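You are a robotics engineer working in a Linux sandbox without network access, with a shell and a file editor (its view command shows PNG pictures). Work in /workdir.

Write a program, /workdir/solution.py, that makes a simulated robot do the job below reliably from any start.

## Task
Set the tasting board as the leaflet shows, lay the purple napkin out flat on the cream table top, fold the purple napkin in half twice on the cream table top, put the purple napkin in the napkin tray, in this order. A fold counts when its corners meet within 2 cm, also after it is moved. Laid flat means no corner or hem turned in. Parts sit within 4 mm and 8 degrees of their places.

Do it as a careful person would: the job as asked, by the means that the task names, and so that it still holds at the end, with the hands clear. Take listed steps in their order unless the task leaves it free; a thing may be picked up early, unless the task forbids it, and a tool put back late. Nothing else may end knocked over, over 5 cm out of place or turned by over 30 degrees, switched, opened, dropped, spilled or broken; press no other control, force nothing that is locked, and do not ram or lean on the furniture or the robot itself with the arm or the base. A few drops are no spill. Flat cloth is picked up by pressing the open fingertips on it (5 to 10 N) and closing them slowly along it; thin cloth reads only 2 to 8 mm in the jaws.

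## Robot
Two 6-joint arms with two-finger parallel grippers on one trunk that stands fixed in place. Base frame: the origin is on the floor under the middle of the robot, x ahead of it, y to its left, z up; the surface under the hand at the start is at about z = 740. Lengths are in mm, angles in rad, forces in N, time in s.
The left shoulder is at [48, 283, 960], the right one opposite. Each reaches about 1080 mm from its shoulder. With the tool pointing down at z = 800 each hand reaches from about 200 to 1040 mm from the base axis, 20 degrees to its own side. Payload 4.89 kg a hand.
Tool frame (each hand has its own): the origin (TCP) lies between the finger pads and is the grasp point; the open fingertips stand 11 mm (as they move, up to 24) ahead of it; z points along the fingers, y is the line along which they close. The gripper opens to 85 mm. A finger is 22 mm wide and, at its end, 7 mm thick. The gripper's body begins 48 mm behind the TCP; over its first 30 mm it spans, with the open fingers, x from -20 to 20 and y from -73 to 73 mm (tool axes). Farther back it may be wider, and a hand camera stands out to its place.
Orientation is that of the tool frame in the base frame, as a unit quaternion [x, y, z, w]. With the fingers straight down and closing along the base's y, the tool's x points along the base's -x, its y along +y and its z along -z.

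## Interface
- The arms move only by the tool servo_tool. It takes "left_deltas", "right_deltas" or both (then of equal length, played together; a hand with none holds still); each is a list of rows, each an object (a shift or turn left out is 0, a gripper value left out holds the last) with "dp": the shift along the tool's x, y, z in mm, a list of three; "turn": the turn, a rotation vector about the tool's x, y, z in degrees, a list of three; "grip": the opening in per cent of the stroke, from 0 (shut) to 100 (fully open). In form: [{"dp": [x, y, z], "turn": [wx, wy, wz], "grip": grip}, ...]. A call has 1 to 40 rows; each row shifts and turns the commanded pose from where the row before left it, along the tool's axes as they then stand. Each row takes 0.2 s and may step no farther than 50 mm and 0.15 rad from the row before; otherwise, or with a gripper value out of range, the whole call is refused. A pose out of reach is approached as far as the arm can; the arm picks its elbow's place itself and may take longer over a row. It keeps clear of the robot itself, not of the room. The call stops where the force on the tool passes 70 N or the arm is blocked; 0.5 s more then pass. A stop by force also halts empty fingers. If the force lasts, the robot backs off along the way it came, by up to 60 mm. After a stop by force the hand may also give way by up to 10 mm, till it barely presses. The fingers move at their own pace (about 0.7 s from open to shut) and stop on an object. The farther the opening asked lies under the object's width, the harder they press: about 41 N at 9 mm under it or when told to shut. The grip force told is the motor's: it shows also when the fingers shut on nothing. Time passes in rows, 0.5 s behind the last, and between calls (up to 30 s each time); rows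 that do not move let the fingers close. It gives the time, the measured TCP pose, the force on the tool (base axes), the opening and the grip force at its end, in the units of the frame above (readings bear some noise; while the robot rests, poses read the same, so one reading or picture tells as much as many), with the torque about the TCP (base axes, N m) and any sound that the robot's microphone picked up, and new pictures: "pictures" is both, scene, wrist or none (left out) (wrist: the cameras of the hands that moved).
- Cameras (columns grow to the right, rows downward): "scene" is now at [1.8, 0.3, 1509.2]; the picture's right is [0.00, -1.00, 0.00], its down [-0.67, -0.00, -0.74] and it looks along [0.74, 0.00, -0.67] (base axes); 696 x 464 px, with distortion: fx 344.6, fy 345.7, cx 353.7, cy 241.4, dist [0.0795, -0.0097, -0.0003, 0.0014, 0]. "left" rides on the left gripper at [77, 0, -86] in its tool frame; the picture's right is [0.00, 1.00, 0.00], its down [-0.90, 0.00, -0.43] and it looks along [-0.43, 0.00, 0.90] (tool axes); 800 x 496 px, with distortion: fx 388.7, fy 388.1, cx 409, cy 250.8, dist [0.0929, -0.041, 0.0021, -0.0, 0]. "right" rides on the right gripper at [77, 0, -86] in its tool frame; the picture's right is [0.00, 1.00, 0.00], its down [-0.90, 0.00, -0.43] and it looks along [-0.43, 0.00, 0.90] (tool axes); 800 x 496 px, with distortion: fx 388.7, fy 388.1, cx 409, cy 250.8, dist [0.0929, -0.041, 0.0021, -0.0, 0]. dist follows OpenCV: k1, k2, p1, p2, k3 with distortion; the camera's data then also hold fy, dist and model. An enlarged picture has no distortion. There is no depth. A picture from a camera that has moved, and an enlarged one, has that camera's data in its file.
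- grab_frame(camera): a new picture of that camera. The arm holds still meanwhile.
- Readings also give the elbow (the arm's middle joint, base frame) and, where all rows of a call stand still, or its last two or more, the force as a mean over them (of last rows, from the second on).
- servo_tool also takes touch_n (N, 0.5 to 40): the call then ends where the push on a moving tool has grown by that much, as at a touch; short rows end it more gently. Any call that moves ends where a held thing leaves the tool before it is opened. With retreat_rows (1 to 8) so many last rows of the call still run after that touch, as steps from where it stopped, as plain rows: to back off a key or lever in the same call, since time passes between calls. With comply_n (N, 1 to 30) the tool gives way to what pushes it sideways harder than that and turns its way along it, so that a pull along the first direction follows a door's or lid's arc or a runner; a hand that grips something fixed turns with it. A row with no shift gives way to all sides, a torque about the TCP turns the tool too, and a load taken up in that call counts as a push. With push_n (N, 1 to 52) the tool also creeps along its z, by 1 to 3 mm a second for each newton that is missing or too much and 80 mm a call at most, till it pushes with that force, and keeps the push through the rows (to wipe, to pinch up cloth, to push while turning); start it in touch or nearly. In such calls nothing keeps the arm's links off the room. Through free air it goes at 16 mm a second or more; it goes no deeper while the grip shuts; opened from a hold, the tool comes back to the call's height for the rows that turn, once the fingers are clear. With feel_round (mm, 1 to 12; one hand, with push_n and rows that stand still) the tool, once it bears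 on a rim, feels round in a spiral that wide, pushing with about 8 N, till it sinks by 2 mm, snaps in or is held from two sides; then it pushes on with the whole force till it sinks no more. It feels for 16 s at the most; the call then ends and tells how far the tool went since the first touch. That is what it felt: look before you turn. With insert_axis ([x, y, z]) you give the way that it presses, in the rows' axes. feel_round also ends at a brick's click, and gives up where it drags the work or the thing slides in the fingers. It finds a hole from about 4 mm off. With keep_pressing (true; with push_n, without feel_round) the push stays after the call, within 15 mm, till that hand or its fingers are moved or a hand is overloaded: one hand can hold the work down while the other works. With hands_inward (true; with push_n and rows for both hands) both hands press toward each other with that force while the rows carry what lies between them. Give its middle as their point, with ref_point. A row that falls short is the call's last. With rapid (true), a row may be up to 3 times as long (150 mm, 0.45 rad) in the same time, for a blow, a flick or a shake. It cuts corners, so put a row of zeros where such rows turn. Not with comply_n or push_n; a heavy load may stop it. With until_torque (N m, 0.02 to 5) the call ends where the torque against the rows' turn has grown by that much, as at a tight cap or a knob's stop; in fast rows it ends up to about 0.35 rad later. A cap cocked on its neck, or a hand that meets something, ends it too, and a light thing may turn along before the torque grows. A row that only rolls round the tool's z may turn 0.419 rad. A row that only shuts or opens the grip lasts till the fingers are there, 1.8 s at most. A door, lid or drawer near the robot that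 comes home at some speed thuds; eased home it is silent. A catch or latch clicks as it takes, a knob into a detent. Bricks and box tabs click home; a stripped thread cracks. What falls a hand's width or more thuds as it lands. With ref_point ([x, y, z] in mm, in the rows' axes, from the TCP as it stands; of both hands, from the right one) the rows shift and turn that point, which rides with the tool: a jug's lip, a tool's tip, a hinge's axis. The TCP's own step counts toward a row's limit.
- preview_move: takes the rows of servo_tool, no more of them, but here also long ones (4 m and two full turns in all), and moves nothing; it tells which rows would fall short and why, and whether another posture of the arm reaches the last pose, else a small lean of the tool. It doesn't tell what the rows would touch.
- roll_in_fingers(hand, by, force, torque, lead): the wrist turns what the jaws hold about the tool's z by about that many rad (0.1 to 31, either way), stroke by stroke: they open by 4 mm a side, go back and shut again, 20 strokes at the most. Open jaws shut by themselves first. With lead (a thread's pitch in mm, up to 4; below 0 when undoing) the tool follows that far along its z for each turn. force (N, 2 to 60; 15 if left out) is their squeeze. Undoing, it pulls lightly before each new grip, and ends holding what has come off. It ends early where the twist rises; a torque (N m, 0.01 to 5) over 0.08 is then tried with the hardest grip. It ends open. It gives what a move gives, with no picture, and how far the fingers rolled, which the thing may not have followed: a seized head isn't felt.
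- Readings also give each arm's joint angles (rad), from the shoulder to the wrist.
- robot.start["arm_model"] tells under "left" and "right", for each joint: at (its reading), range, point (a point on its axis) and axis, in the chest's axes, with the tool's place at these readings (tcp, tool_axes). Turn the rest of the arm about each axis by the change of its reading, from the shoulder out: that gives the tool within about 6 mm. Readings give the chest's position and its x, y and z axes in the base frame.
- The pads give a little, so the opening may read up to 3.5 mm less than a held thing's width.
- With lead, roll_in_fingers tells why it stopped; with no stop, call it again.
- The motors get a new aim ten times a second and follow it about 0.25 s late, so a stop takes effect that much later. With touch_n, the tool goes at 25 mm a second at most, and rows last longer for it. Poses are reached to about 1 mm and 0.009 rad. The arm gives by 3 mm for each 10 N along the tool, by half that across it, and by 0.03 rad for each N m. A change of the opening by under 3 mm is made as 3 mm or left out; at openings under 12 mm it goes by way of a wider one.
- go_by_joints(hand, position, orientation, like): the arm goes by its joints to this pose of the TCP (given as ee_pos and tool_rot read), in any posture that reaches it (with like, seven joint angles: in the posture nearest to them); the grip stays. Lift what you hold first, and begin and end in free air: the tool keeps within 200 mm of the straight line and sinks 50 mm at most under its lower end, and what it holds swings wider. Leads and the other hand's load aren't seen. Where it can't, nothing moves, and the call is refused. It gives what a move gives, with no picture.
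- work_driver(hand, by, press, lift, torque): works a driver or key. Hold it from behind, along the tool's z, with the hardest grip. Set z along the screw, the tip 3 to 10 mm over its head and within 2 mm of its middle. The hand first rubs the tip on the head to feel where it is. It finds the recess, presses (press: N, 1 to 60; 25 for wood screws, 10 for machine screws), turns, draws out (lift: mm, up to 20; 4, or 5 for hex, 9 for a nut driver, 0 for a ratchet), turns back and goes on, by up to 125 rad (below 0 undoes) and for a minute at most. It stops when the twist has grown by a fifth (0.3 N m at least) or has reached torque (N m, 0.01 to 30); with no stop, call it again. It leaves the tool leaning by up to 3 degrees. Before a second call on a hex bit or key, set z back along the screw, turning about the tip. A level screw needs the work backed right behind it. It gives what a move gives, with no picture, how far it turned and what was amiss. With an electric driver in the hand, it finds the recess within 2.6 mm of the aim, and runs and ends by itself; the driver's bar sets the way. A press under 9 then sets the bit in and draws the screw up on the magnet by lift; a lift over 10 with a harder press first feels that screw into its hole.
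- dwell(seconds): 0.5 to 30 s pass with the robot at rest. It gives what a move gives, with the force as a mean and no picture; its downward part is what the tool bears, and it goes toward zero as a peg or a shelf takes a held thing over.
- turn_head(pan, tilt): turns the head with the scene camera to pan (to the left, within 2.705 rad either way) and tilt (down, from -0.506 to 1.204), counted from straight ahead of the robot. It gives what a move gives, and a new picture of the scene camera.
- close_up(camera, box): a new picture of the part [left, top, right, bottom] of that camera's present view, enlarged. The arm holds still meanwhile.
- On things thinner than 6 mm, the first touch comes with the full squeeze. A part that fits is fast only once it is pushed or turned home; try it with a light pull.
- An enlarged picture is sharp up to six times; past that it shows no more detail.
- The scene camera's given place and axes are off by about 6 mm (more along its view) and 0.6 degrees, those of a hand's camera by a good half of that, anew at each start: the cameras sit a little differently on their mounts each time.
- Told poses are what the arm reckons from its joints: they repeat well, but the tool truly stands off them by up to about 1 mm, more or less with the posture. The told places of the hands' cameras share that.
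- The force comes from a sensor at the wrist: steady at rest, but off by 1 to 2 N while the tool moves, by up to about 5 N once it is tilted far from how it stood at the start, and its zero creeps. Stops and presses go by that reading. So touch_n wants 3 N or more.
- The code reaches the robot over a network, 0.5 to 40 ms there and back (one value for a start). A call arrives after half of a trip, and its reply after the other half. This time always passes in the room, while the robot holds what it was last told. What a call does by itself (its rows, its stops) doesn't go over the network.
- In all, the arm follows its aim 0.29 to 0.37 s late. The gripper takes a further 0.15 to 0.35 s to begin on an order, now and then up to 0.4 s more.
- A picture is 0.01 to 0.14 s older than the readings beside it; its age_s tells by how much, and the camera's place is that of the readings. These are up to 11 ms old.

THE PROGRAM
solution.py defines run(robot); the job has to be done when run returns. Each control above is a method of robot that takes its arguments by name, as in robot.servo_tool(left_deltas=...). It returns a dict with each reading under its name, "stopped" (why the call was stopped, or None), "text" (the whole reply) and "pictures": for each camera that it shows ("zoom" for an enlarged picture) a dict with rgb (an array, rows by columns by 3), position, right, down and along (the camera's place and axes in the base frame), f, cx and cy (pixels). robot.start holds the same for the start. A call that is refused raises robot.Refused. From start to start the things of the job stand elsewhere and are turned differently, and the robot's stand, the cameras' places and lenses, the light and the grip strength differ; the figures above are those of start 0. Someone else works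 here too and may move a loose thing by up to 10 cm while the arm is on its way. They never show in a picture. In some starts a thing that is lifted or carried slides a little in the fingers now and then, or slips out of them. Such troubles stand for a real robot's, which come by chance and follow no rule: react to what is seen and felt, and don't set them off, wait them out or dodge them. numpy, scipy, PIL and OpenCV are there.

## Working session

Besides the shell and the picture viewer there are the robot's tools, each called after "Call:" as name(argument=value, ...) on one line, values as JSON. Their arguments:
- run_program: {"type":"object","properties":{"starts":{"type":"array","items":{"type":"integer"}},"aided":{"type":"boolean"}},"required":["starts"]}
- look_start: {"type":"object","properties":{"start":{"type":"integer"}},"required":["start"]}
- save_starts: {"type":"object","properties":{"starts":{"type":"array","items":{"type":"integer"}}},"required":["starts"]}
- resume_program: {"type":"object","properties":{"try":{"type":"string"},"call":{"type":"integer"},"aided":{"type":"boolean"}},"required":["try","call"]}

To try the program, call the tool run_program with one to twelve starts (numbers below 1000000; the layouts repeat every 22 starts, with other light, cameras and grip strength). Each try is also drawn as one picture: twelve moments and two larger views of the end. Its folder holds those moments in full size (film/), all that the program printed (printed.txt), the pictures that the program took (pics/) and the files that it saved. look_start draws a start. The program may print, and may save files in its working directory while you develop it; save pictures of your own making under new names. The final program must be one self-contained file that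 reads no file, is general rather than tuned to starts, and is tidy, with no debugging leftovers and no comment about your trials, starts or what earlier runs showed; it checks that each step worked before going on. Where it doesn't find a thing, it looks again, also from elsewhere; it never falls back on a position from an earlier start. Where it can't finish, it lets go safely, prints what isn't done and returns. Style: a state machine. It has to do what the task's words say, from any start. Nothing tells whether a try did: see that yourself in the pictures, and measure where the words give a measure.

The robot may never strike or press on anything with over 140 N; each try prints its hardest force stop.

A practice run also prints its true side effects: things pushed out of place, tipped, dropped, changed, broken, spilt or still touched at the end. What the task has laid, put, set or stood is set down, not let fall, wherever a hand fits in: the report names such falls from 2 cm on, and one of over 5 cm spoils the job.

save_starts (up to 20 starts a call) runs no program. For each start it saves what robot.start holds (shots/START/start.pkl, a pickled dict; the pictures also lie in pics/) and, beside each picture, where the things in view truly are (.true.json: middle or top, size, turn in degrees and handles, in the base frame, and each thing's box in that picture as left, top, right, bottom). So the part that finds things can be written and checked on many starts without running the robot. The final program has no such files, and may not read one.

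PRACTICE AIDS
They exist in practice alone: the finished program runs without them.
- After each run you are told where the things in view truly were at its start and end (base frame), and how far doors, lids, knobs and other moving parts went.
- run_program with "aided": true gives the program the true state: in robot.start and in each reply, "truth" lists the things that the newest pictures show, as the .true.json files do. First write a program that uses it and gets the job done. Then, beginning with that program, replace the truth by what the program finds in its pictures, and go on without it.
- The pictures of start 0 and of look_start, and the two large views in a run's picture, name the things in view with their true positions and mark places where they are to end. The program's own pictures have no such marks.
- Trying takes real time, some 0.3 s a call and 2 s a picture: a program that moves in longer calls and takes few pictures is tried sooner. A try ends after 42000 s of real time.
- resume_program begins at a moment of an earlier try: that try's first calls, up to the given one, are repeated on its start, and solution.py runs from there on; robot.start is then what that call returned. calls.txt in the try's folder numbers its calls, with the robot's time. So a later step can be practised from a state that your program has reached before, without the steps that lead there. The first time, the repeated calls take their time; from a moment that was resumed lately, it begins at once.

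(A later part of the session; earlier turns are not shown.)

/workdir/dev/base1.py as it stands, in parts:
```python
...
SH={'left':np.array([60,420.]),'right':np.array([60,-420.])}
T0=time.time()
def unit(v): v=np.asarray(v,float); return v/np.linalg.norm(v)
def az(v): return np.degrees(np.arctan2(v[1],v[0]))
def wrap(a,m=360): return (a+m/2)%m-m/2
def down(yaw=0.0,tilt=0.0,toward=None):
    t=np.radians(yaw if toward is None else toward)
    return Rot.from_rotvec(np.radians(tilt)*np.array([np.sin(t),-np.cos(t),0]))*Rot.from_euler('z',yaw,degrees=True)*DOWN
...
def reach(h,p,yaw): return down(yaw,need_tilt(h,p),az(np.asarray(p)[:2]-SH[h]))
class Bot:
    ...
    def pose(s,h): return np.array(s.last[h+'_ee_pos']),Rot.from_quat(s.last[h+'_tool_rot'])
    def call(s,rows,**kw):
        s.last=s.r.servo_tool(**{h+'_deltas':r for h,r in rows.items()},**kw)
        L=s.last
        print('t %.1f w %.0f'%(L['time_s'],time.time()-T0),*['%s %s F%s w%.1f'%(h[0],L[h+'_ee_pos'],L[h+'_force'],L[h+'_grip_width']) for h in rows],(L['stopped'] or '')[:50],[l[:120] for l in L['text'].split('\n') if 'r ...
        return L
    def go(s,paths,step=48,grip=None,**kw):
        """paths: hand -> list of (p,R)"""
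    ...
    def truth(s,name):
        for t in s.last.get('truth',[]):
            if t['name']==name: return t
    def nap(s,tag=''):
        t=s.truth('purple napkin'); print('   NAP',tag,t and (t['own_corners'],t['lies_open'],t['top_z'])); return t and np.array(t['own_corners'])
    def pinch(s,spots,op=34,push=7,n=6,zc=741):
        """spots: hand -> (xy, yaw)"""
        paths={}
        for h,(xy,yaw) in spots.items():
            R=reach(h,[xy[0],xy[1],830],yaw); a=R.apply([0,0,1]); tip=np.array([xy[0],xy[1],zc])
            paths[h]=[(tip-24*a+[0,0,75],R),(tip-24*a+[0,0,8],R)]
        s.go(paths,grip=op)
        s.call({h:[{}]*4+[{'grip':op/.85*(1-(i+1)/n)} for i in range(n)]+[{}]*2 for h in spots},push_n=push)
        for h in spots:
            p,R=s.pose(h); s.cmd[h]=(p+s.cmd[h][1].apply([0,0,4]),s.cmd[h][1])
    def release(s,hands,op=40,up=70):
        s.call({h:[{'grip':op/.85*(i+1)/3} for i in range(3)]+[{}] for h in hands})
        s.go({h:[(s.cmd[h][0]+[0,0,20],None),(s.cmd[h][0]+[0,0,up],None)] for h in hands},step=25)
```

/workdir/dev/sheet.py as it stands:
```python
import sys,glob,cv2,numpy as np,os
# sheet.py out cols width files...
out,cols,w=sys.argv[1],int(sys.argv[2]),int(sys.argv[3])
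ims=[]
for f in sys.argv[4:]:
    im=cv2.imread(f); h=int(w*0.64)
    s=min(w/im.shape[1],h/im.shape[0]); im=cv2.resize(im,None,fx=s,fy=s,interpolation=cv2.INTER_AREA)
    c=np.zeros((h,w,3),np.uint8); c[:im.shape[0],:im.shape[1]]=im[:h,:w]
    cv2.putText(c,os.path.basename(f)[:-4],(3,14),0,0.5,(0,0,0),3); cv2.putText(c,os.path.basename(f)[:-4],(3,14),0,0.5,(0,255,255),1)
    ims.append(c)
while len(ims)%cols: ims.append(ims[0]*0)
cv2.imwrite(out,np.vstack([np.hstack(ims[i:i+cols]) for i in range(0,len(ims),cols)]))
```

```bash
cd /workdir; ls runs; for d in runs/00[5-8]*; do echo $d; cat $d/printed.txt; done
```

```text
002_start0
003_start0
004_start0
005_start1
005_start10
005_start14
005_start17
runs/005_start1
   NAP start ([[879.0, 35.0, 742.0], [839.0, -47.0, 741.0], [695.0, -86.0, 742.0], [753.0, 86.0, 741.0]], 0.31, 799.0)
t 1.3 w 4 r [560.1, -380.1, 999.6] F[-0.1, 0.0, -0.2] w85.3  
t 3.6 w 12 l [758.3, 69.2, 772.6] F[0.3, -0.4, -0.2] w34.1  
t 7.0 w 41 l [759.1, 69.1, 765.3] F[-0.8, 0.8, 7.2] w0.0  
yaw 17.10272896905238 -89.99999999999997
t 11.3 w 62 l [609.8, 20.3, 1125.7] F[0.3, 0.1, -0.3] w0.0  
   NAP hang ([[878.0, 40.0, 742.0], [839.0, -47.0, 741.0], [695.0, -86.0, 742.0], [762.0, 78.0, 741.0]], 0.33, 798.0)
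t 15.6 w 77 l [940.0, 20.4, 775.8] F[-0.1, -0.3, 0.2] w0.0  
   NAP laid ([[878.0, 40.0, 742.0], [839.0, -47.0, 741.0], [695.0, -86.0, 742.0], [762.0, 78.0, 741.0]], 0.33, 798.0)
t 17.9 w 84 l [939.8, 20.4, 775.4] F[-1.0, -0.9, -0.8] w39.5  
t 19.1 w 88 l [938.9, 20.6, 845.3] F[0.2, -0.3, -0.3] w40.0  
t 21.0 w 92 l [799.8, 20.5, 950.6] F[0.1, 0.1, -0.6] w40.0  
t 22.9 w 101 l [739.4, 40.0, 1010.6] F[0.4, -0.2, -0.7] w85.3 r [560.3, -379.8, 999.7] F[-0.6, -0.4, 0.2] w85.3  
   NAP kite ([[878.0, 40.0, 742.0], [839.0, -47.0, 741.0], [695.0, -86.0, 742.0], [762.0, 78.0, 741.0]], 0.33, 798.0)
runs/005_start10
   NAP start ([[829.0, 178.0, 742.0], [781.0, 100.0, 741.0], [634.0, 57.0, 748.0], [749.0, 230.0, 741.0]], 0.31, 793.0)
t 1.4 w 4 r [559.2, -380.2, 1000.8] F[0.1, 0.4, 0.4] w85.1  
t 3.8 w 12 l [746.8, 211.7, 772.8] F[0.2, -0.5, 0.7] w33.9  
t 12.4 w 101 l [747.4, 211.9, 765.8] F[0.5, 0.5, 5.9] w1.7  
yaw -5.710593137499643 -90.0
t 16.4 w 138 l [609.8, 119.6, 1125.6] F[0.4, 0.1, 0.2] w1.7  
   NAP hang ([[654.0, 111.0, 825.0], [568.0, 167.0, 745.0], [633.0, 63.0, 896.0], [623.0, 115.0, 1098.0]], 0.15, 1113.0)
t 20.7 w 174 l [939.5, 120.1, 777.7] F[-3.6, 0.8, 4.1] w1.7  
   NAP laid ([[756.0, 39.0, 741.0], [636.0, 192.0, 742.0], [806.0, 86.0, 741.0], [951.0, 111.0, 742.0]], 0.46, 783.0)
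t 23.3 w 194 l [939.8, 119.8, 777.9] F[-2.3, -0.4, 0.0] w40.3  
t 24.5 w 202 l [939.0, 119.9, 845.3] F[-0.2, -0.3, -0.8] w40.3  
t 26.3 w 207 l [798.9, 120.1, 950.5] F[-0.2, -0.5, -0.2] w40.3  
t 28.1 w 214 l [738.7, 140.4, 1010.7] F[0.2, -0.2, -0.1] w85.1 r [559.8, -380.0, 1000.2] F[0.1, 0.0, 0.0] w85.1  
   NAP kite ([[756.0, 39.0, 741.0], [636.0, 192.0, 743.0], [806.0, 86.0, 741.0], [954.0, 106.0, 754.0]], 0.47, 782.0)
runs/005_start14
   NAP start ([[819.0, 75.0, 742.0], [795.0, -11.0, 741.0], [583.0, 0.0, 742.0], [756.0, 127.0, 748.0]], 0.31, 792.0)
t 1.1 w 3 r [559.8, -380.1, 999.6] F[-0.9, 0.3, 0.4] w85.3  
t 3.5 w 12 l [746.8, 111.7, 773.1] F[-0.1, 0.0, 0.0] w33.6  
t 7.6 w 62 l [747.0, 111.6, 766.1] F[0.3, -0.6, 6.3] w2.4  
yaw -30.57922687248901 -90.0
t 11.3 w 105 l [609.3, 20.2, 1125.6] F[-0.3, -0.3, -0.4] w2.4  
   NAP hang ([[636.0, 27.0, 848.0], [559.0, 62.0, 770.0], [605.0, 95.0, 893.0], [610.0, 15.0, 1105.0]], 0.13, 1126.0)
t 15.7 w 153 l [938.8, 20.2, 778.2] F[-4.4, -0.3, 4.2] w2.4  
   NAP laid ([[782.0, 6.0, 741.0], [643.0, 73.0, 752.0], [774.0, 96.0, 743.0], [944.0, 12.0, 759.0]], 0.41, 778.0)
t 18.5 w 176 l [938.8, 20.3, 778.4] F[-0.6, -0.2, -0.2] w39.6  
t 19.8 w 183 l [940.1, 20.5, 845.3] F[-0.2, 0.0, -1.1] w40.0  
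t 21.7 w 188 l [800.4, 19.7, 950.6] F[0.3, 0.2, 0.4] w39.6  
t 23.6 w 196 l [740.4, 39.7, 1011.1] F[0.3, 0.0, 0.2] w84.8 r [559.6, -380.1, 999.8] F[0.0, -0.1, -0.1] w85.3  
   NAP kite ([[781.0, 6.0, 741.0], [642.0, 74.0, 751.0], [774.0, 95.0, 742.0], [966.0, 16.0, 741.0]], 0.42, 774.0)
runs/005_start17
   NAP start ([[836.0, 76.0, 741.0], [828.0, -16.0, 741.0], [683.0, -28.0, 742.0], [718.0, 160.0, 741.0]], 0.35, 802.0)
t 1.5 w 4 r [559.8, -380.1, 999.9] F[-0.1, 1.2, 0.1] w85.3  
t 3.8 w 9 l [720.8, 142.0, 772.6] F[-0.3, 0.6, 0.2] w34.4  
t 8.8 w 51 l [720.7, 142.6, 765.5] F[-0.4, 0.7, 8.2] w2.0  
yaw 7.666804261814164 -89.99999999999999
t 12.9 w 87 l [609.5, 19.8, 1125.3] F[0.6, 0.2, 0.3] w1.5  
   NAP hang ([[566.0, -37.0, 846.0], [580.0, 104.0, 741.0], [601.0, -36.0, 859.0], [610.0, 19.0, 1101.0]], 0.16, 1113.0)
t 17.2 w 124 l [939.4, 20.2, 775.0] F[-0.1, 0.3, 0.6] w1.5  
   NAP laid ([[810.0, 14.0, 741.0], [601.0, 92.0, 741.0], [797.0, 6.0, 741.0], [945.0, 16.0, 751.0]], 0.49, 780.0)
t 19.5 w 141 l [939.5, 20.1, 775.4] F[0.1, -0.3, -0.1] w40.0  
t 20.8 w 147 l [939.8, 20.1, 845.4] F[0.5, 0.3, -0.2] w40.0  
t 22.6 w 151 l [799.1, 19.8, 950.1] F[-0.1, 0.4, -0.1] w39.6  
t 24.5 w 158 l [739.4, 39.2, 1010.1] F[0.5, 0.0, -0.1] w85.3 r [560.2, -379.4, 1000.4] F[-0.5, 0.3, 0.5] w85.3  
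   NAP kite ([[810.0, 14.0, 741.0], [601.0, 92.0, 741.0], [797.0, 6.0, 741.0], [950.0, 16.0, 741.0]], 0.49, 779.0)
```

```bash
cd /workdir; ls -l --time-style=full-iso runs/005*/pics/*.png | awk '{print $7,$9}' | grep scene; python3 dev/sheet.py pics/a.png 3 560 $(for s in 10 14 17; do ls runs/005_start$s/pics/*left.png | grep -v 000_; done)
```

```text
00:00:00.000000000 runs/005_start1/pics/000_scene.png
00:00:00.000000000 runs/005_start1/pics/005_scene.png
00:00:00.000000000 runs/005_start1/pics/006_scene.png
00:00:00.000000000 runs/005_start1/pics/011_scene.png
00:00:00.000000000 runs/005_start10/pics/000_scene.png
00:00:00.000000000 runs/005_start10/pics/005_scene.png
00:00:00.000000000 runs/005_start10/pics/006_scene.png
00:00:00.000000000 runs/005_start10/pics/011_scene.png
00:00:00.000000000 runs/005_start14/pics/000_scene.png
00:00:00.000000000 runs/005_start14/pics/005_scene.png
00:00:00.000000000 runs/005_start14/pics/006_scene.png
00:00:00.000000000 runs/005_start14/pics/011_scene.png
00:00:00.000000000 runs/005_start17/pics/000_scene.png
00:00:00.000000000 runs/005_start17/pics/005_scene.png
00:00:00.000000000 runs/005_start17/pics/006_scene.png
00:00:00.000000000 runs/005_start17/pics/011_scene.png
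```

View /workdir/pics/a.png

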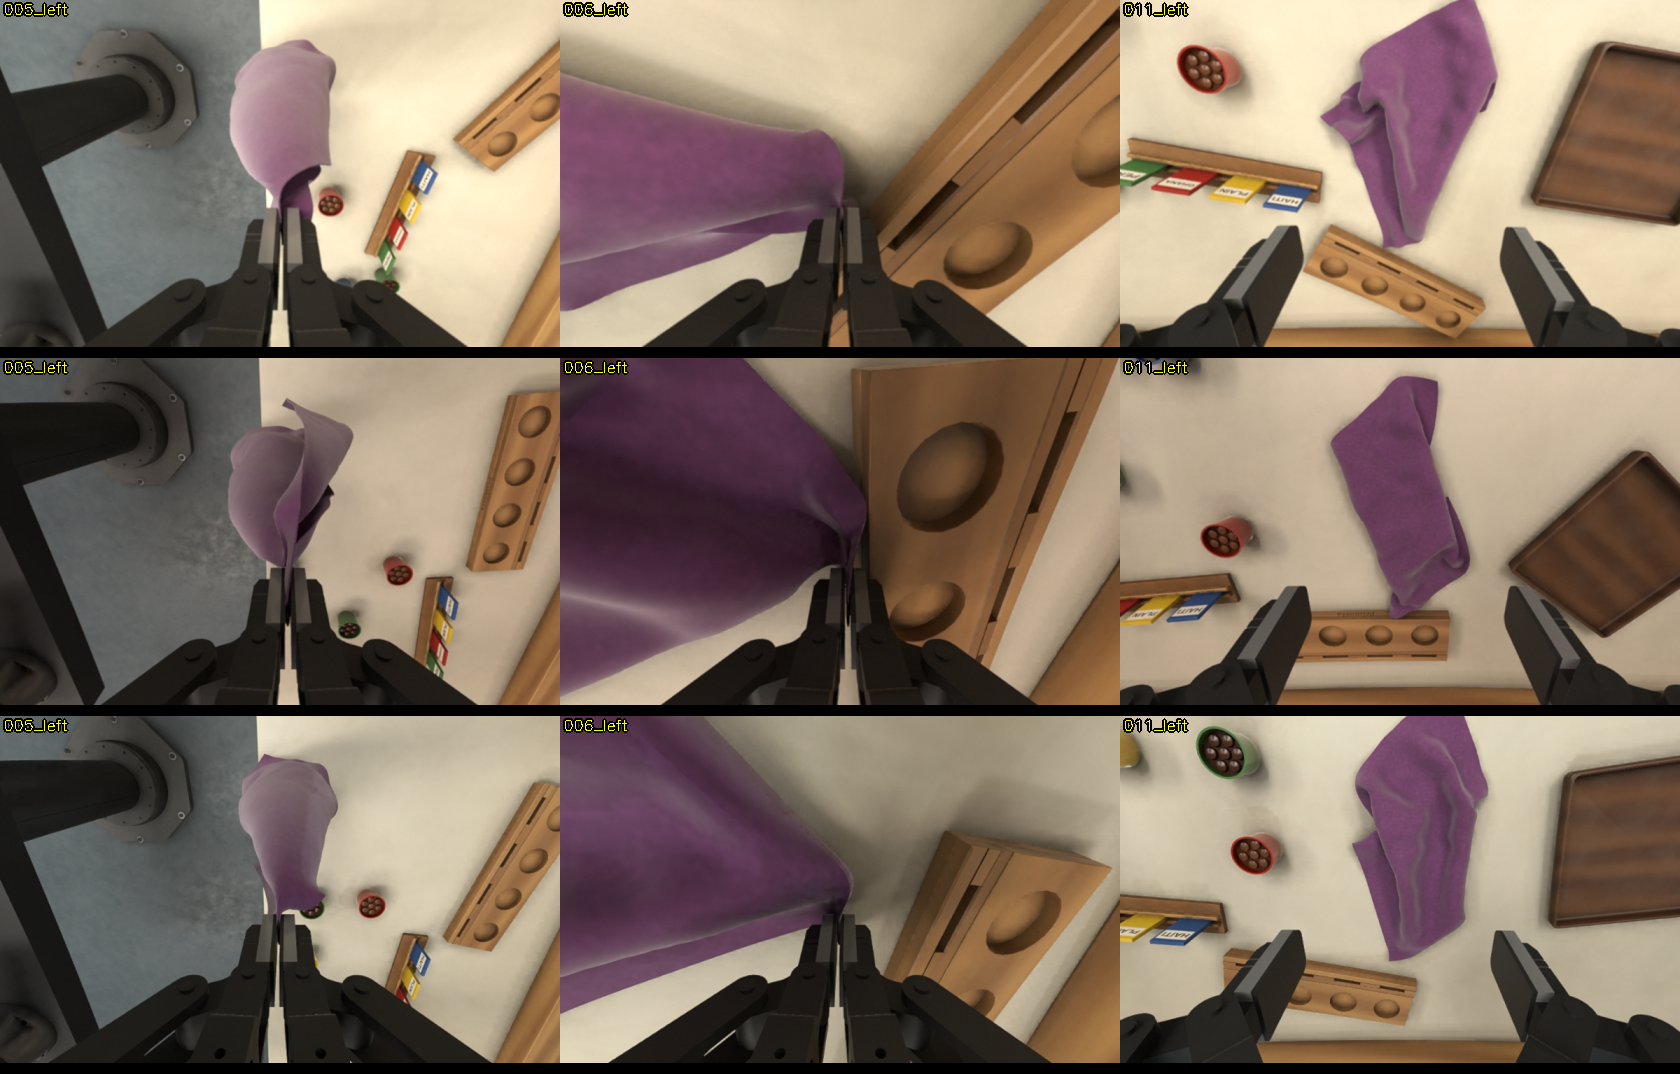

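```bash
cd /workdir; python3 - <<'EOF'
s=open('dev/base1.py').read()
s=s.replace("T0=time.time()","T0=time.time()\nLOG=open('log.txt','w')\ndef log(*a): print(*a,file=LOG,flush=True)\nlog('begin',time.strftime('%H:%M:%S'))")
s=s.replace("print('t %.1f","log('t %.1f").replace("print('   NAP","log('   NAP")
open('dev/base1.py','w').write(s)
EOF
cat > dev/cl1.py <<'EOF'
PARK={'left':([560,380,1000],down(0)),'right':([560,-380,1000],down(0))}
def look(b,xy,tag):
    b.go({'left':[([xy[0]-60,xy[1],1000],down(0))],'right':[PARK['right']]},grip=85,pictures='wrist')
    return b.nap(tag)
def cyaw(h,xy,d,pref=None):
    r=az(np.asarray(xy)-SH[h]) if pref is None else pref
    return r+wrap(az(d)+90-r,180)
def rot2(v,a): a=np.radians(a); return np.array([v[0]*np.cos(a)-v[1]*np.sin(a),v[0]*np.sin(a)+v[1]*np.cos(a)])
def P(h,xy,z,yaw):
    """pose with the fingertips at xy, z"""
    R=reach(h,[xy[0],xy[1],z+24],yaw); return (np.array([xy[0],xy[1],z])-24*R.apply([0,0,1]),R)
def two_hand(b,tips,dirs,mid,inset=20,op=40):
    xy={h:tips[h]+dirs[h]*inset for h in SH}
    e=unit(xy['left']-xy['right']); n=np.array([e[1],-e[0]])
    side=1 if (dirs['left']+dirs['right'])@n>0 else -1
    yaw={'left':cyaw('left',xy['left'],dirs['left'],-45),'right':cyaw('right',xy['right'],dirs['right'],45)}
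    fin={'left':unit([side,-1]),'right':unit([side,1])}
    yaw2={h:yaw[h]+wrap(az(fin[h])-az(dirs[h])) for h in SH}
    log('side',side,yaw,yaw2)
    b.pinch({h:(xy[h],yaw[h]) for h in SH},op=op); b.nap('pinched')
    w=np.linalg.norm(xy['left']-xy['right'])/2; sg={'left':1,'right':-1}
    x0=mid[0]+side*150
    b.go({h:[P(h,xy[h],850,yaw[h]),P(h,[mid[0],mid[1]+sg[h]*w],1020,yaw2[h])] for h in SH},step=40)
    b.go({h:[P(h,[mid[0],mid[1]+sg[h]*150],1020,yaw2[h])] for h in SH},step=5,touch_n=4,pictures='scene'); b.nap('stretched')
    w=(b.pose('left')[0][1]-b.pose('right')[0][1])/2-4
    b.go({h:[P(h,[x0,mid[1]+sg[h]*w],1010,yaw2[h]),P(h,[x0,mid[1]+sg[h]*w],985,yaw2[h]),P(h,[x0-side*230,mid[1]+sg[h]*w],775,yaw2[h]),P(h,[mid[0]-side*115,mid[1]+sg[h]*w],744,yaw2[h])] for h in SH},step=25,pictures='scene'); b.nap('laid')
    b.release(list(SH))
def fold1(b,C,inset=20,op=40,H=85):
    cen=C[:,:2].mean(0); o=np.argsort(C[:,0]); near=sorted(o[:2],key=lambda i:-C[i,1]); far=sorted(o[2:],key=lambda i:-C[i,1])
    src={h:C[i,:2] for h,i in zip(SH,near)}; dst={h:C[i,:2] for h,i in zip(SH,far)}
    d={h:unit(cen-src[h]) for h in SH}; xy={h:src[h]+d[h]*inset for h in SH}
    yaw={h:cyaw(h,xy[h],d[h],-45 if h=='left' else 45) for h in SH}
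    b.pinch({h:(xy[h],yaw[h]) for h in SH},op=op); b.nap('pinched')
    end={h:dst[h]+unit(cen-dst[h])*inset for h in SH}
    b.go({h:[P(h,xy[h]+(end[h]-xy[h])*f,742+z,yaw[h]) for f,z in((.08,25),(.3,H*.85),(.5,H),(.75,H*.65),(.95,15),(1,5))] for h in SH},step=22,pictures='wrist'); b.nap('folded')
    b.release(list(SH))
def run(robot):
    b=Bot(robot)
    yc=b.truth('cream table top')['top'][1]; tr=b.truth('napkin tray')
    C=b.nap('start'); cen=np.array(b.truth('purple napkin')['centre'])[:2]
    tips={'left':C[3,:2],'right':C[2,:2]}
    mid=np.array([750,yc+(45 if abs(cen[1]-56)<2 else 0)])
    two_hand(b,tips,{h:unit(cen-tips[h]) for h in SH},mid)
    C=look(b,mid,'flat')
    if b.truth('purple napkin')['lies_open']<0.8: return
    fold1(b,C)
    F=C; C=look(b,mid+[60,0],'fold1')
    cen=F[:,:2].mean(0); o=np.argsort(C[:,1]); r=C[o[:2],:2].mean(0); l=C[o[2:],:2].mean(0); e=unit(r-l); n=np.array([e[1],-e[0]])
    src=l+n*55; dst=r+n*55; xy=src+e*20; end=dst-e*20; yaw=cyaw('left',xy,e)
    b.pinch({'left':(xy,yaw)},op=40); b.nap('pinched'); H=85
    b.go({'left':[P('left',xy+(end-xy)*f,743+z,yaw) for f,z in((.08,25),(.3,H*.85),(.5,H),(.75,H*.65),(.95,18),(1,8))]},step=22,pictures='both'); b.nap('folded')
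    b.release(['left'])
    C=look(b,mid+[60,-40],'fold2')
    log('end',time.strftime('%H:%M:%S'))
EOF
cat dev/base1.py dev/cl1.py > solution.py
```

```text
(no output)
```

Call:
run_program(starts=[5,18,17], aided=true)

```text
start 5: the program ran to its end; ended at 38 s after 9 calls; force stops 0; side effects: none; picture: runs/006_start5/film.png
truly, at the start (base frame, mm): tasting board middle [1029.0, -13.0, 751.0], turned -79.0 degrees; tasting cup middle [943.0, -224.0, 759.0], turned 177.0 degrees; name sign middle [878.0, -426.0, 778.0], turned -93.0 degrees; tasting cup middle [643.0, -440.0, 759.0], turned -88.0 degrees; name sign middle [874.0, -486.0, 778.0], turned -93.0 degrees; tasting cup middle [958.0, -390.0, 759.0], turned -88.0 degrees; name sign middle [885.0, -306.0, 778.0], turned -93.0 degrees; tasting cup middle [771.0, -445.0, 759.0], turned -95.0 degrees; name sign middle [882.0, -366.0, 778.0], turned -93.0 degrees; purple napkin middle [777.0, -42.0, 758.0], its own corners [[879.0, -15.0, 742.0], [839.0, -97.0, 741.0], [694.0, -136.0, 742.0], [753.0, 36.0, 741.0]], 31% lying open; cream table top top [860.0, -50.0, 740.0], turned -90.0 degrees; napkin tray top [824.0, 329.0, 745.0], turned -61.0 degrees; napkin tray middle [824.0, 329.0, 750.0], turned -61.0 degrees; sign holder middle [880.0, -396.0, 748.0], turned -93.0 degrees
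truly, at the end (base frame, mm): tasting board middle [1029.0, -13.0, 751.0], turned -79.0 degrees; tasting cup middle [943.0, -224.0, 759.0], turned 177.0 degrees; name sign middle [878.0, -426.0, 778.0], turned -93.0 degrees; tasting cup middle [643.0, -440.0, 759.0], turned -88.0 degrees; name sign middle [874.0, -486.0, 778.0], turned -93.0 degrees; tasting cup middle [958.0, -390.0, 759.0], turned -88.0 degrees; name sign middle [885.0, -306.0, 778.0], turned -93.0 degrees; tasting cup middle [771.0, -445.0, 759.0], turned -95.0 degrees; name sign middle [882.0, -366.0, 778.0], turned -93.0 degrees; purple napkin middle [770.0, 97.0, 754.0], its own corners [[695.0, 189.0, 741.0], [767.0, 148.0, 741.0], [791.0, 36.0, 741.0], [782.0, 14.0, 743.0]], 32% lying open; cream table top top [860.0, -50.0, 740.0], turned -90.0 degrees; napkin tray top [824.0, 329.0, 745.0], turned -61.0 degrees; sign holder middle [880.0, -396.0, 748.0], turned -93.0 degrees

start 18: the program ran to its end; ended at 32 s after 8 calls; force stops 0; side effects: none; picture: runs/006_start18/film.png
truly, at the start (base frame, mm): tasting board middle [1002.0, -54.0, 751.0], turned -88.0 degrees; tasting cup middle [661.0, -323.0, 759.0], turned 17.0 degrees; name sign middle [783.0, -319.0, 778.0], turned -75.0 degrees; tasting cup middle [636.0, -431.0, 759.0], turned -101.0 degrees; name sign middle [798.0, -377.0, 778.0], turned -75.0 degrees; tasting cup middle [956.0, -336.0, 759.0], turned 129.0 degrees; name sign middle [753.0, -203.0, 778.0], turned -75.0 degrees; tasting cup middle [897.0, -416.0, 759.0], turned -164.0 degrees; name sign middle [768.0, -261.0, 778.0], turned -75.0 degrees; purple napkin middle [777.0, -42.0, 758.0], its own corners [[879.0, -15.0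, 742.0], [839.0, -97.0, 741.0], [694.0, -136.0, 742.0], [753.0, 36.0, 741.0]], 31% lying open; cream table top top [860.0, -50.0, 740.0], turned -90.0 degrees; napkin tray top [730.0, 236.0, 745.0], turned -80.0 degrees; napkin tray middle [730.0, 236.0, 750.0], turned -80.0 degrees
truly, at the end (base frame, mm): tasting board middle [1002.0, -54.0, 751.0], turned -88.0 degrees; tasting cup middle [661.0, -323.0, 759.0], turned 17.0 degrees; name sign middle [783.0, -319.0, 778.0], turned -75.0 degrees; tasting cup middle [636.0, -431.0, 759.0], turned -101.0 degrees; name sign middle [798.0, -377.0, 778.0], turned -75.0 degrees; tasting cup middle [956.0, -336.0, 759.0], turned 129.0 degrees; name sign middle [753.0, -203.0, 778.0], turned -75.0 degrees; tasting cup middle [897.0, -416.0, 759.0], turned -164.0 degrees; name sign middle [768.0, -261.0, 778.0], turned -75.0 degrees; purple napkin middle [704.0, -17.0, 745.0], its own corners [[748.0, 167.0, 752.0], [857.0, -84.0, 741.0], [622.0, -199.0, 744.0], [664.0, 48.0, 741.0]], 64% lying open; cream table top top [860.0, -50.0, 740.0], turned -90.0 degrees; napkin tray top [730.0, 236.0, 745.0], turned -80.0 degrees; sign holder middle [775.0, -290.0, 748.0], turned -75.0 degrees; napkin tray middle [730.0, 236.0, 750.0], turned -80.0 degrees

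start 17: the program ran to its end; ended at 35 s after 9 calls; force stops 0; side effects: none; picture: runs/006_start17/film.png
truly, at the start (base frame, mm): tasting board middle [1011.0, -95.0, 751.0], turned 77.0 degrees; tasting cup middle [771.0, -143.0, 759.0], turned 41.0 degrees; name sign middle [864.0, -375.0, 778.0], turned -96.0 degrees; tasting cup middle [661.0, -147.0, 759.0], turned -89.0 degrees; name sign middle [858.0, -434.0, 778.0], turned -96.0 degrees; tasting cup middle [695.0, -418.0, 759.0], turned -67.0 degrees; name sign middle [876.0, -255.0, 778.0], turned -96.0 degrees; tasting cup middle [656.0, -278.0, 759.0], turned 145.0 degrees; name sign middle [870.0, -315.0, 778.0], turned -96.0 degrees; purple napkin middle [732.0, 56.0, 756.0], its own corners [[836.0, 76.0, 741.0], [828.0, -16.0, 741.0], [683.0, -28.0, 742.0], [718.0, 160.0, 741.0]], 35% lying open; cream table top top [860.0, 0.0, 740.0], turned -90.0 degrees; napkin tray top [768.0, 345.0, 745.0], turned -82.0 degrees; sign holder middle [867.0, -345.0, 748.0], turned -96.0 degrees; napkin tray middle [768.0, 345.0, 750.0], turned -82.0 degrees
truly, at the end (base frame, mm): tasting board middle [1011.0, -95.0, 751.0], turned 77.0 degrees; tasting cup middle [771.0, -143.0, 759.0], turned 41.0 degrees; name sign middle [864.0, -375.0, 778.0], turned -96.0 degrees; tasting cup middle [661.0, -147.0, 759.0], turned -89.0 degrees; name sign middle [858.0, -434.0, 778.0], turned -96.0 degrees; tasting cup middle [695.0, -418.0, 759.0], turned -67.0 degrees; name sign middle [876.0, -255.0, 778.0], turned -96.0 degrees; tasting cup middle [656.0, -278.0, 759.0], turned 145.0 degrees; name sign middle [870.0, -315.0, 778.0], turned -96.0 degrees; purple napkin middle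 [768.0, 156.0, 753.0], its own corners [[860.0, 251.0, 766.0], [793.0, 27.0, 741.0], [841.0, 236.0, 741.0], [635.0, 150.0, 750.0]], 35% lying open; cream table top top [860.0, 0.0, 740.0], turned -90.0 degrees; napkin tray top [768.0, 345.0, 745.0], turned -82.0 degrees; napkin tray middle [768.0, 345.0, 750.0], turned -82.0 degrees; sign holder middle [867.0, -345.0, 748.0], turned -96.0 degrees
```

```bash
cd /workdir; for d in runs/006*; do echo $d; cat $d/log.txt | sed 's/\.0\b//g'; done
```

```text
runs/006_start17
begin 01:53:38
   NAP start ([[836, 76, 741], [828, -16, 741], [683, -28, 742], [718, 160, 741]], 0.35, 802)
side 1 {'left': np.float64(7.66680426181415), 'right': np.float64(-30.256437163529256)} {'left': np.float64(45), 'right': np.float64(-45)}
t 2.9 w 9 l [720.8, 140.2, 772.8] F[0, -0.2, 0.5] w40 r [692.9, -10.3, 773.3] F[-0.1, 0.1, 0.9] w40.5  
t 13.2 w 125 l [721.1, 139.8, 765.4] F[0.3, -0.6, 7.1] w1.5 r [693.3, -10.6, 765.2] F[0.7, 0.9, 7.2] w6.9  
   NAP pinched ([[836, 75, 741], [831, -16, 741], [690, -17, 740], [712, 139, 740]], 0.35, 800)
t 14.3 w 138 l [720.7, 141.1, 857.3] F[-0.1, 0.6, -0.6] w1.5 r [692.4, -10.7, 856.1] F[0.1, -0.1, -0.3] w0 stopped in row 3 (right hand): the held thing left 
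t 22.9 w 213 l [747.1, 189.6, 1025.1] F[-0.5, -0.2, -0.7] w1.5 r [744.1, -96.4, 1028.8] F[-0.4, 0, -0.5] w0  
t 24.4 w 227 l [749.7, 194.8, 1042.7] F[-0.2, -0.2, -0.4] w1.5 r [749.8, -104.3, 1046] F[-0.6, 0.1, 0.1] w0  
   NAP stretched ([[705, 246, 775], [811, 32, 741], [686, 221, 752], [725, 180, 1036]], 0.24, 1036)
t 29.5 w 274 l [634.1, 190.1, 766.8] F[1.2, 0.4, 2.9] w1.5 r [633.9, -100.7, 770.5] F[0.4, -0.1, 0.5] w0  
   NAP laid ([[860, 251, 766], [793, 27, 741], [841, 235, 741], [623, 165, 749]], 0.36, 802)
t 31.8 w 293 l [634.6, 189.8, 766.7] F[0.5, 0.2, 0.1] w40.5 r [634.1, -100.7, 770.6] F[-0.2, -0.2, 0.7] w40  
t 33 w 301 l [634.5, 190.9, 836.4] F[0.2, 0.3, -0.4] w40.5 r [634, -100.6, 840.2] F[0, 0.5, 0] w40  
t 35.1 w 307 l [689.8, 45.3, 998.2] F[0.1, 0.6, -0.4] w85.3 r [559, -379.4, 1002.7] F[0, 0.5, 0.1] w85.3  
   NAP flat ([[860, 251, 766], [793, 27, 741], [841, 236, 741], [635, 150, 750]], 0.35, 799)
runs/006_start18
begin 01:53:39
   NAP start ([[879, -15, 742], [839, -97, 741], [694, -136, 742], [753, 36, 741]], 0.31, 799)
side 1 {'left': np.float64(17.10272896905235), 'right': np.float64(-41.44381890574488)} {'left': np.float64(45), 'right': np.float64(-45)}
t 3.9 w 13 l [758.5, 16.5, 772.9] F[0.4, 0.1, 0.5] w40.3 r [707.2, -120.4, 772.9] F[0.3, 0.3, 0.4] w40  
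t 13 w 115 l [759.5, 16.2, 765.5] F[0.7, 0.6, 7.7] w0.9 r [707.8, -120.5, 765.5] F[0.3, -0.6, 7.6] w6.1  
   NAP pinched ([[876, -9, 743], [839, -97, 741], [707, -123, 741], [768, 21, 740]], 0.32, 795)
t 15.3 w 145 l [749.7, 25.3, 1044.9] F[3.2, 1.1, -0.3] w0.9 r [748.7, -124, 1045.3] F[-3, -0.9, -0.1] w1.7  
t 19.2 w 184 l [749.5, 101, 1044.5] F[1.3, -0.4, 0.2] w0.9 r [749.8, -200.4, 1044] F[-0.4, 1.1, -0.1] w1.7  
   NAP stretched ([[820, 156, 924], [738, -65, 803], [751, -202, 1020], [695, 52, 905]], 0.17, 1031)
t 24.5 w 231 l [634.4, 97.9, 769] F[0.7, -0.3, 0.9] w0.9 r [634.3, -197.5, 769] F[0.7, 0.3, 1.2] w1.7  
   NAP laid ([[747, 168, 757], [857, -82, 741], [636, -199, 745], [664, 49, 741]], 0.64, 773)
t 27.4 w 257 l [634.5, 97.9, 768.8] F[0.4, -0.1, 0.7] w40 r [634.6, -197.4, 767.8] F[0.3, 0.3, -0.5] w39.7  
t 28.7 w 266 l [634.7, 97.7, 838.7] F[0.6, -0.8, 1.1] w40 r [634.1, -197.7, 837.8] F[0, 0.7, -0.5] w39.7  
t 31.5 w 274 l [688.9, -48.7, 1000.8] F[1, -0.2, 1] w85.3 r [559.7, -380.3, 1000.1] F[-0.2, 0.3, -0.1] w84.7  
   NAP flat ([[748, 167, 752], [857, -84, 741], [622, -199, 744], [664, 48, 741]], 0.64, 771)
runs/006_start5
begin 01:53:39
   NAP start ([[879, -15, 742], [839, -97, 741], [694, -136, 742], [753, 36, 741]], 0.31, 799)
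side 1 {'left': np.float64(17.10272896905235), 'right': np.float64(-41.44381890574488)} {'left': np.float64(45), 'right': np.float64(-45)}
t 2.8 w 11 l [759.1, 16.6, 773] F[-0.5, -0.5, 0] w39.4 r [707, -120.6, 774.5] F[0.1, -0.2, 0.7] w40.1  
t 16.4 w 177 l [759.6, 16.7, 764.7] F[0.4, 1.2, 7.6] w1.7 r [708, -120.2, 765.4] F[1, -0.8, 7.5] w6.5  
   NAP pinched ([[875, -8, 742], [839, -96, 741], [706, -123, 741], [763, 23, 740]], 0.33, 795)
t 17.5 w 190 l [758.3, 17.2, 847.2] F[0.2, 0.1, 0.2] w1.7 r [706.8, -121.2, 847.7] F[0.3, -0.1, -0.2] w0 stopped in row 3 (right hand): the held thing left 
t 26.1 w 274 l [750.5, 91.8, 1026.9] F[-0.6, 0, 0.1] w1.7 r [745.2, -192.7, 1027.9] F[-0.1, 0, -0.1] w0  
t 27.5 w 290 l [750, 99.3, 1046] F[-0.7, -0.7, -0.1] w1.7 r [749.3, -200.3, 1046.2] F[0, 0.1, -0.2] w0  
   NAP stretched ([[741, 156, 936], [704, 122, 744], [727, 35, 741], [794, 83, 868]], 0.14, 1035)
t 32.5 w 337 l [634.9, 95.9, 769.7] F[0.2, 0.5, 0.3] w1.7 r [635.4, -196.1, 769.5] F[0, 0.1, -0.2] w0  
   NAP laid ([[697, 190, 741], [767, 148, 741], [789, 39, 741], [772, 17, 751]], 0.3, 790)
t 34.7 w 353 l [634.9, 95.9, 769.7] F[-0.1, 0.1, 0] w40.5 r [635.3, -196.3, 769.6] F[0, 0, -0.2] w40.1  
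t 35.9 w 361 l [634.5, 95.6, 839.3] F[-0.7, 0.3, 0.1] w40.5 r [635.2, -196.6, 839.2] F[0, 0.1, -0.5] w40.1  
t 37.7 w 366 l [690.5, -50.8, 1001.3] F[-0.7, -0.1, 0.2] w84.7 r [559.7, -380.2, 1001.9] F[0.1, 0.3, 0] w85.3  
   NAP flat ([[695, 189, 741], [767, 148, 741], [791, 36, 741], [782, 14, 743]], 0.32, 788)
```

```bash
cd /workdir; ls runs/006_start18/film runs/006_start18/pics | tr '\n' ' '; python3 - <<'EOF'
import cv2,glob,numpy as np
a=[]
for s in (5,18,17):
    im=cv2.imread(f'runs/006_start{s}/pics/000_left.png'); a.append(im[:, :560])
b=[cv2.imread(f) for f in sorted(glob.glob('runs/006_start18/pics/*.png'))[3:6]]
b=[cv2.resize(x[40:400,150:550],(560,496)) if x.shape[0]==464 else x[:,120:680] for x in b]
cv2.imwrite('pics/a.png',np.vstack([np.hstack(a),np.hstack(b)]))
EOF
```

```text
runs/006_start18/film: 00_0s.png 01_0s.png 02_13s.png 03_13s.png 04_19s.png 05_19s.png 06_24s.png 07_24s.png 08_32s.png 09_32s.png 10_32s.png 11_32s.png  runs/006_start18/pics: 000_left.json 000_left.png 000_right.json 000_right.png 000_scene.json 000_scene.png 005_scene.json 005_scene.png 006_scene.json 006_scene.png 009_left.json 009_left.png 009_right.json 009_right.png 
```

View /workdir/pics/a.png

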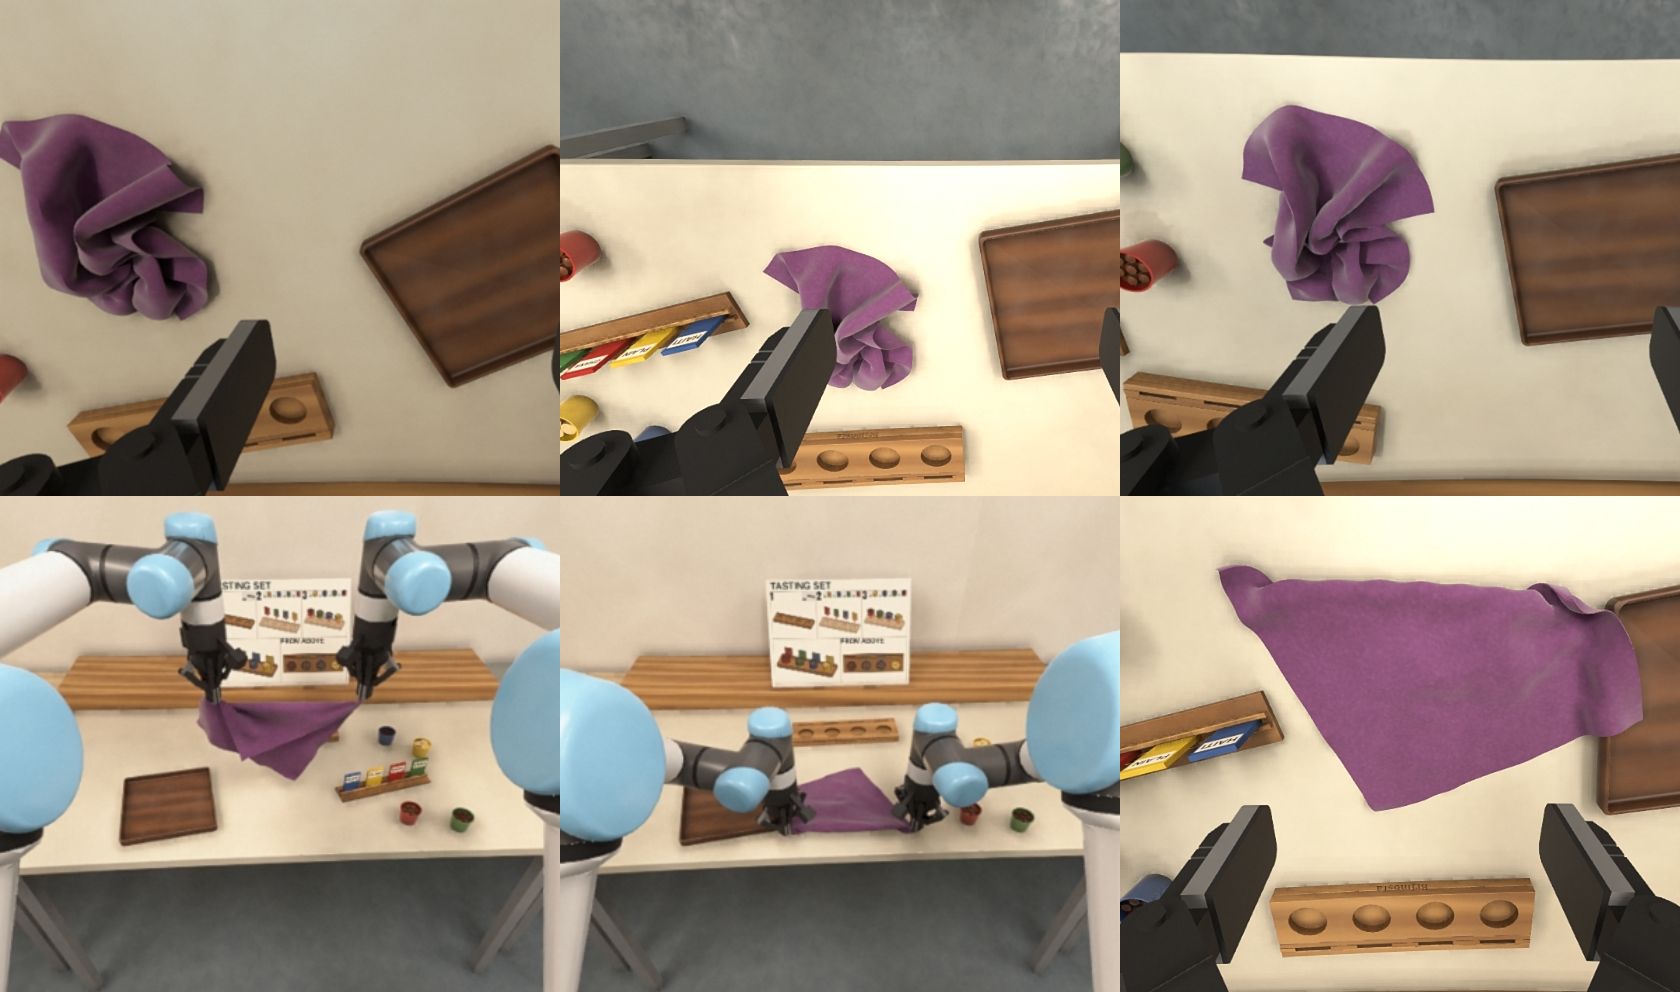

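```bash
cd /workdir; python3 - <<'EOF'
s=open('dev/base1.py').read()
s=s.replace("'%s %s F%s w%.1f'%(h[0],L[h+'_ee_pos'],L[h+'_force'],L[h+'_grip_width'])","'%s %s F%s w%.1f g%.0f'%(h[0],L[h+'_ee_pos'],L[h+'_force'],L[h+'_grip_width'],L[h+'_grasp_force'])")
a=s.index("        s.call({h:[{}]*4"); b=s.index("    def release")
s=s[:a]+'''        n=s.n; push=s.push
        s.call({h:[{}]*4+[{'dp':[0.02*(-1)**i,0,0],'grip':op/.85*(1-(i+1)/n)} for i in range(n)]+[{'dp':[0.02*(-1)**i,0,0]} for i in range(4)] for h in spots},push_n=push,pictures='wrist')
        for h in spots:
            p,R=s.pose(h); s.cmd[h]=(p+s.cmd[h][1].apply([0,0,4]),s.cmd[h][1])
        s.go({h:[(s.cmd[h][0]+[0,0,8],None),(s.cmd[h][0]+[0,0,30],None)] for h in spots},step=8)
        return {h:s.last[h+'_grip_width']>0.4 for h in spots}
'''+s[b:]
s=s.replace("s.call({h:[{'grip':op/.85*(i+1)/3} for i in range(3)]+[{}] for h in hands})","s.call({h:[{'dp':[0,0,-.1],'grip':op/.85*(i+1)/3} for i in range(3)]+[{}] for h in hands})")
open('dev/base1.py','w').write(s)
s=open('dev/cl1.py').read()
s=s.replace("cyaw('left',xy['left'],dirs['left'],-45)","cyaw('left',xy['left'],dirs['left'],-110)").replace("cyaw('right',xy['right'],dirs['right'],45)","cyaw('right',xy['right'],dirs['right'],110)")
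s=s.replace("    b.pinch({h:(xy[h],yaw[h]) for h in SH},op=op); b.nap('pinched')\n    w=","""    ok=b.pinch({h:(xy[h],yaw[h]) for h in SH},op=op); b.nap('pinched')
    if not all(ok.values()):
        b.go({h:[(b.cmd[h][0]-[0,0,20],None)] for h in SH}); b.release(list(SH)); return False
    w=""")
s=s.replace("b.go({h:[P(h,[mid[0],mid[1]+sg[h]*150],1020,yaw2[h])] for h in SH},step=5,","b.go({h:[P(h,[mid[0],mid[1]+sg[h]*110],1020,yaw2[h])] for h in SH})\n    b.go({h:[P(h,[mid[0],mid[1]+sg[h]*140],1020,yaw2[h])] for h in SH},step=2.5,")
s=s.replace("b.nap('laid')\n    b.release(list(SH))","b.nap('laid')\n    b.release(list(SH)); return True")
s=s.replace("-45 if h=='left' else 45","-110 if h=='left' else 110")
s=s.replace("""    tips={'left':C[3,:2],'right':C[2,:2]}
""","""    rng=np.random.default_rng(int(robot.start['pictures']['scene']['rgb'].sum()))
    b.n=int(rng.choice([2,8])); b.push=float(rng.choice([5,9])); inset=float(rng.choice([18,28])); log('VAR',b.n,b.push,inset)
""").replace("""    two_hand(b,tips,{h:unit(cen-tips[h]) for h in SH},mid)
""","""    for k in range(3):
        C=b.nap(); tips={'left':C[3,:2],'right':C[2,:2]}
        if two_hand(b,tips,{h:unit(cen-tips[h]) for h in SH},mid,inset=inset,op=inset*2): break
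""").replace("fold1(b,C)\n    F","fold1(b,C,inset,inset*2)\n    F").replace("(45 if abs(cen[1]-56)<2 else 0)","55")
open('dev/cl1.py','w').write(s)
EOF
cat dev/base1.py dev/cl1.py > solution.py
```

```text
(no output)
```

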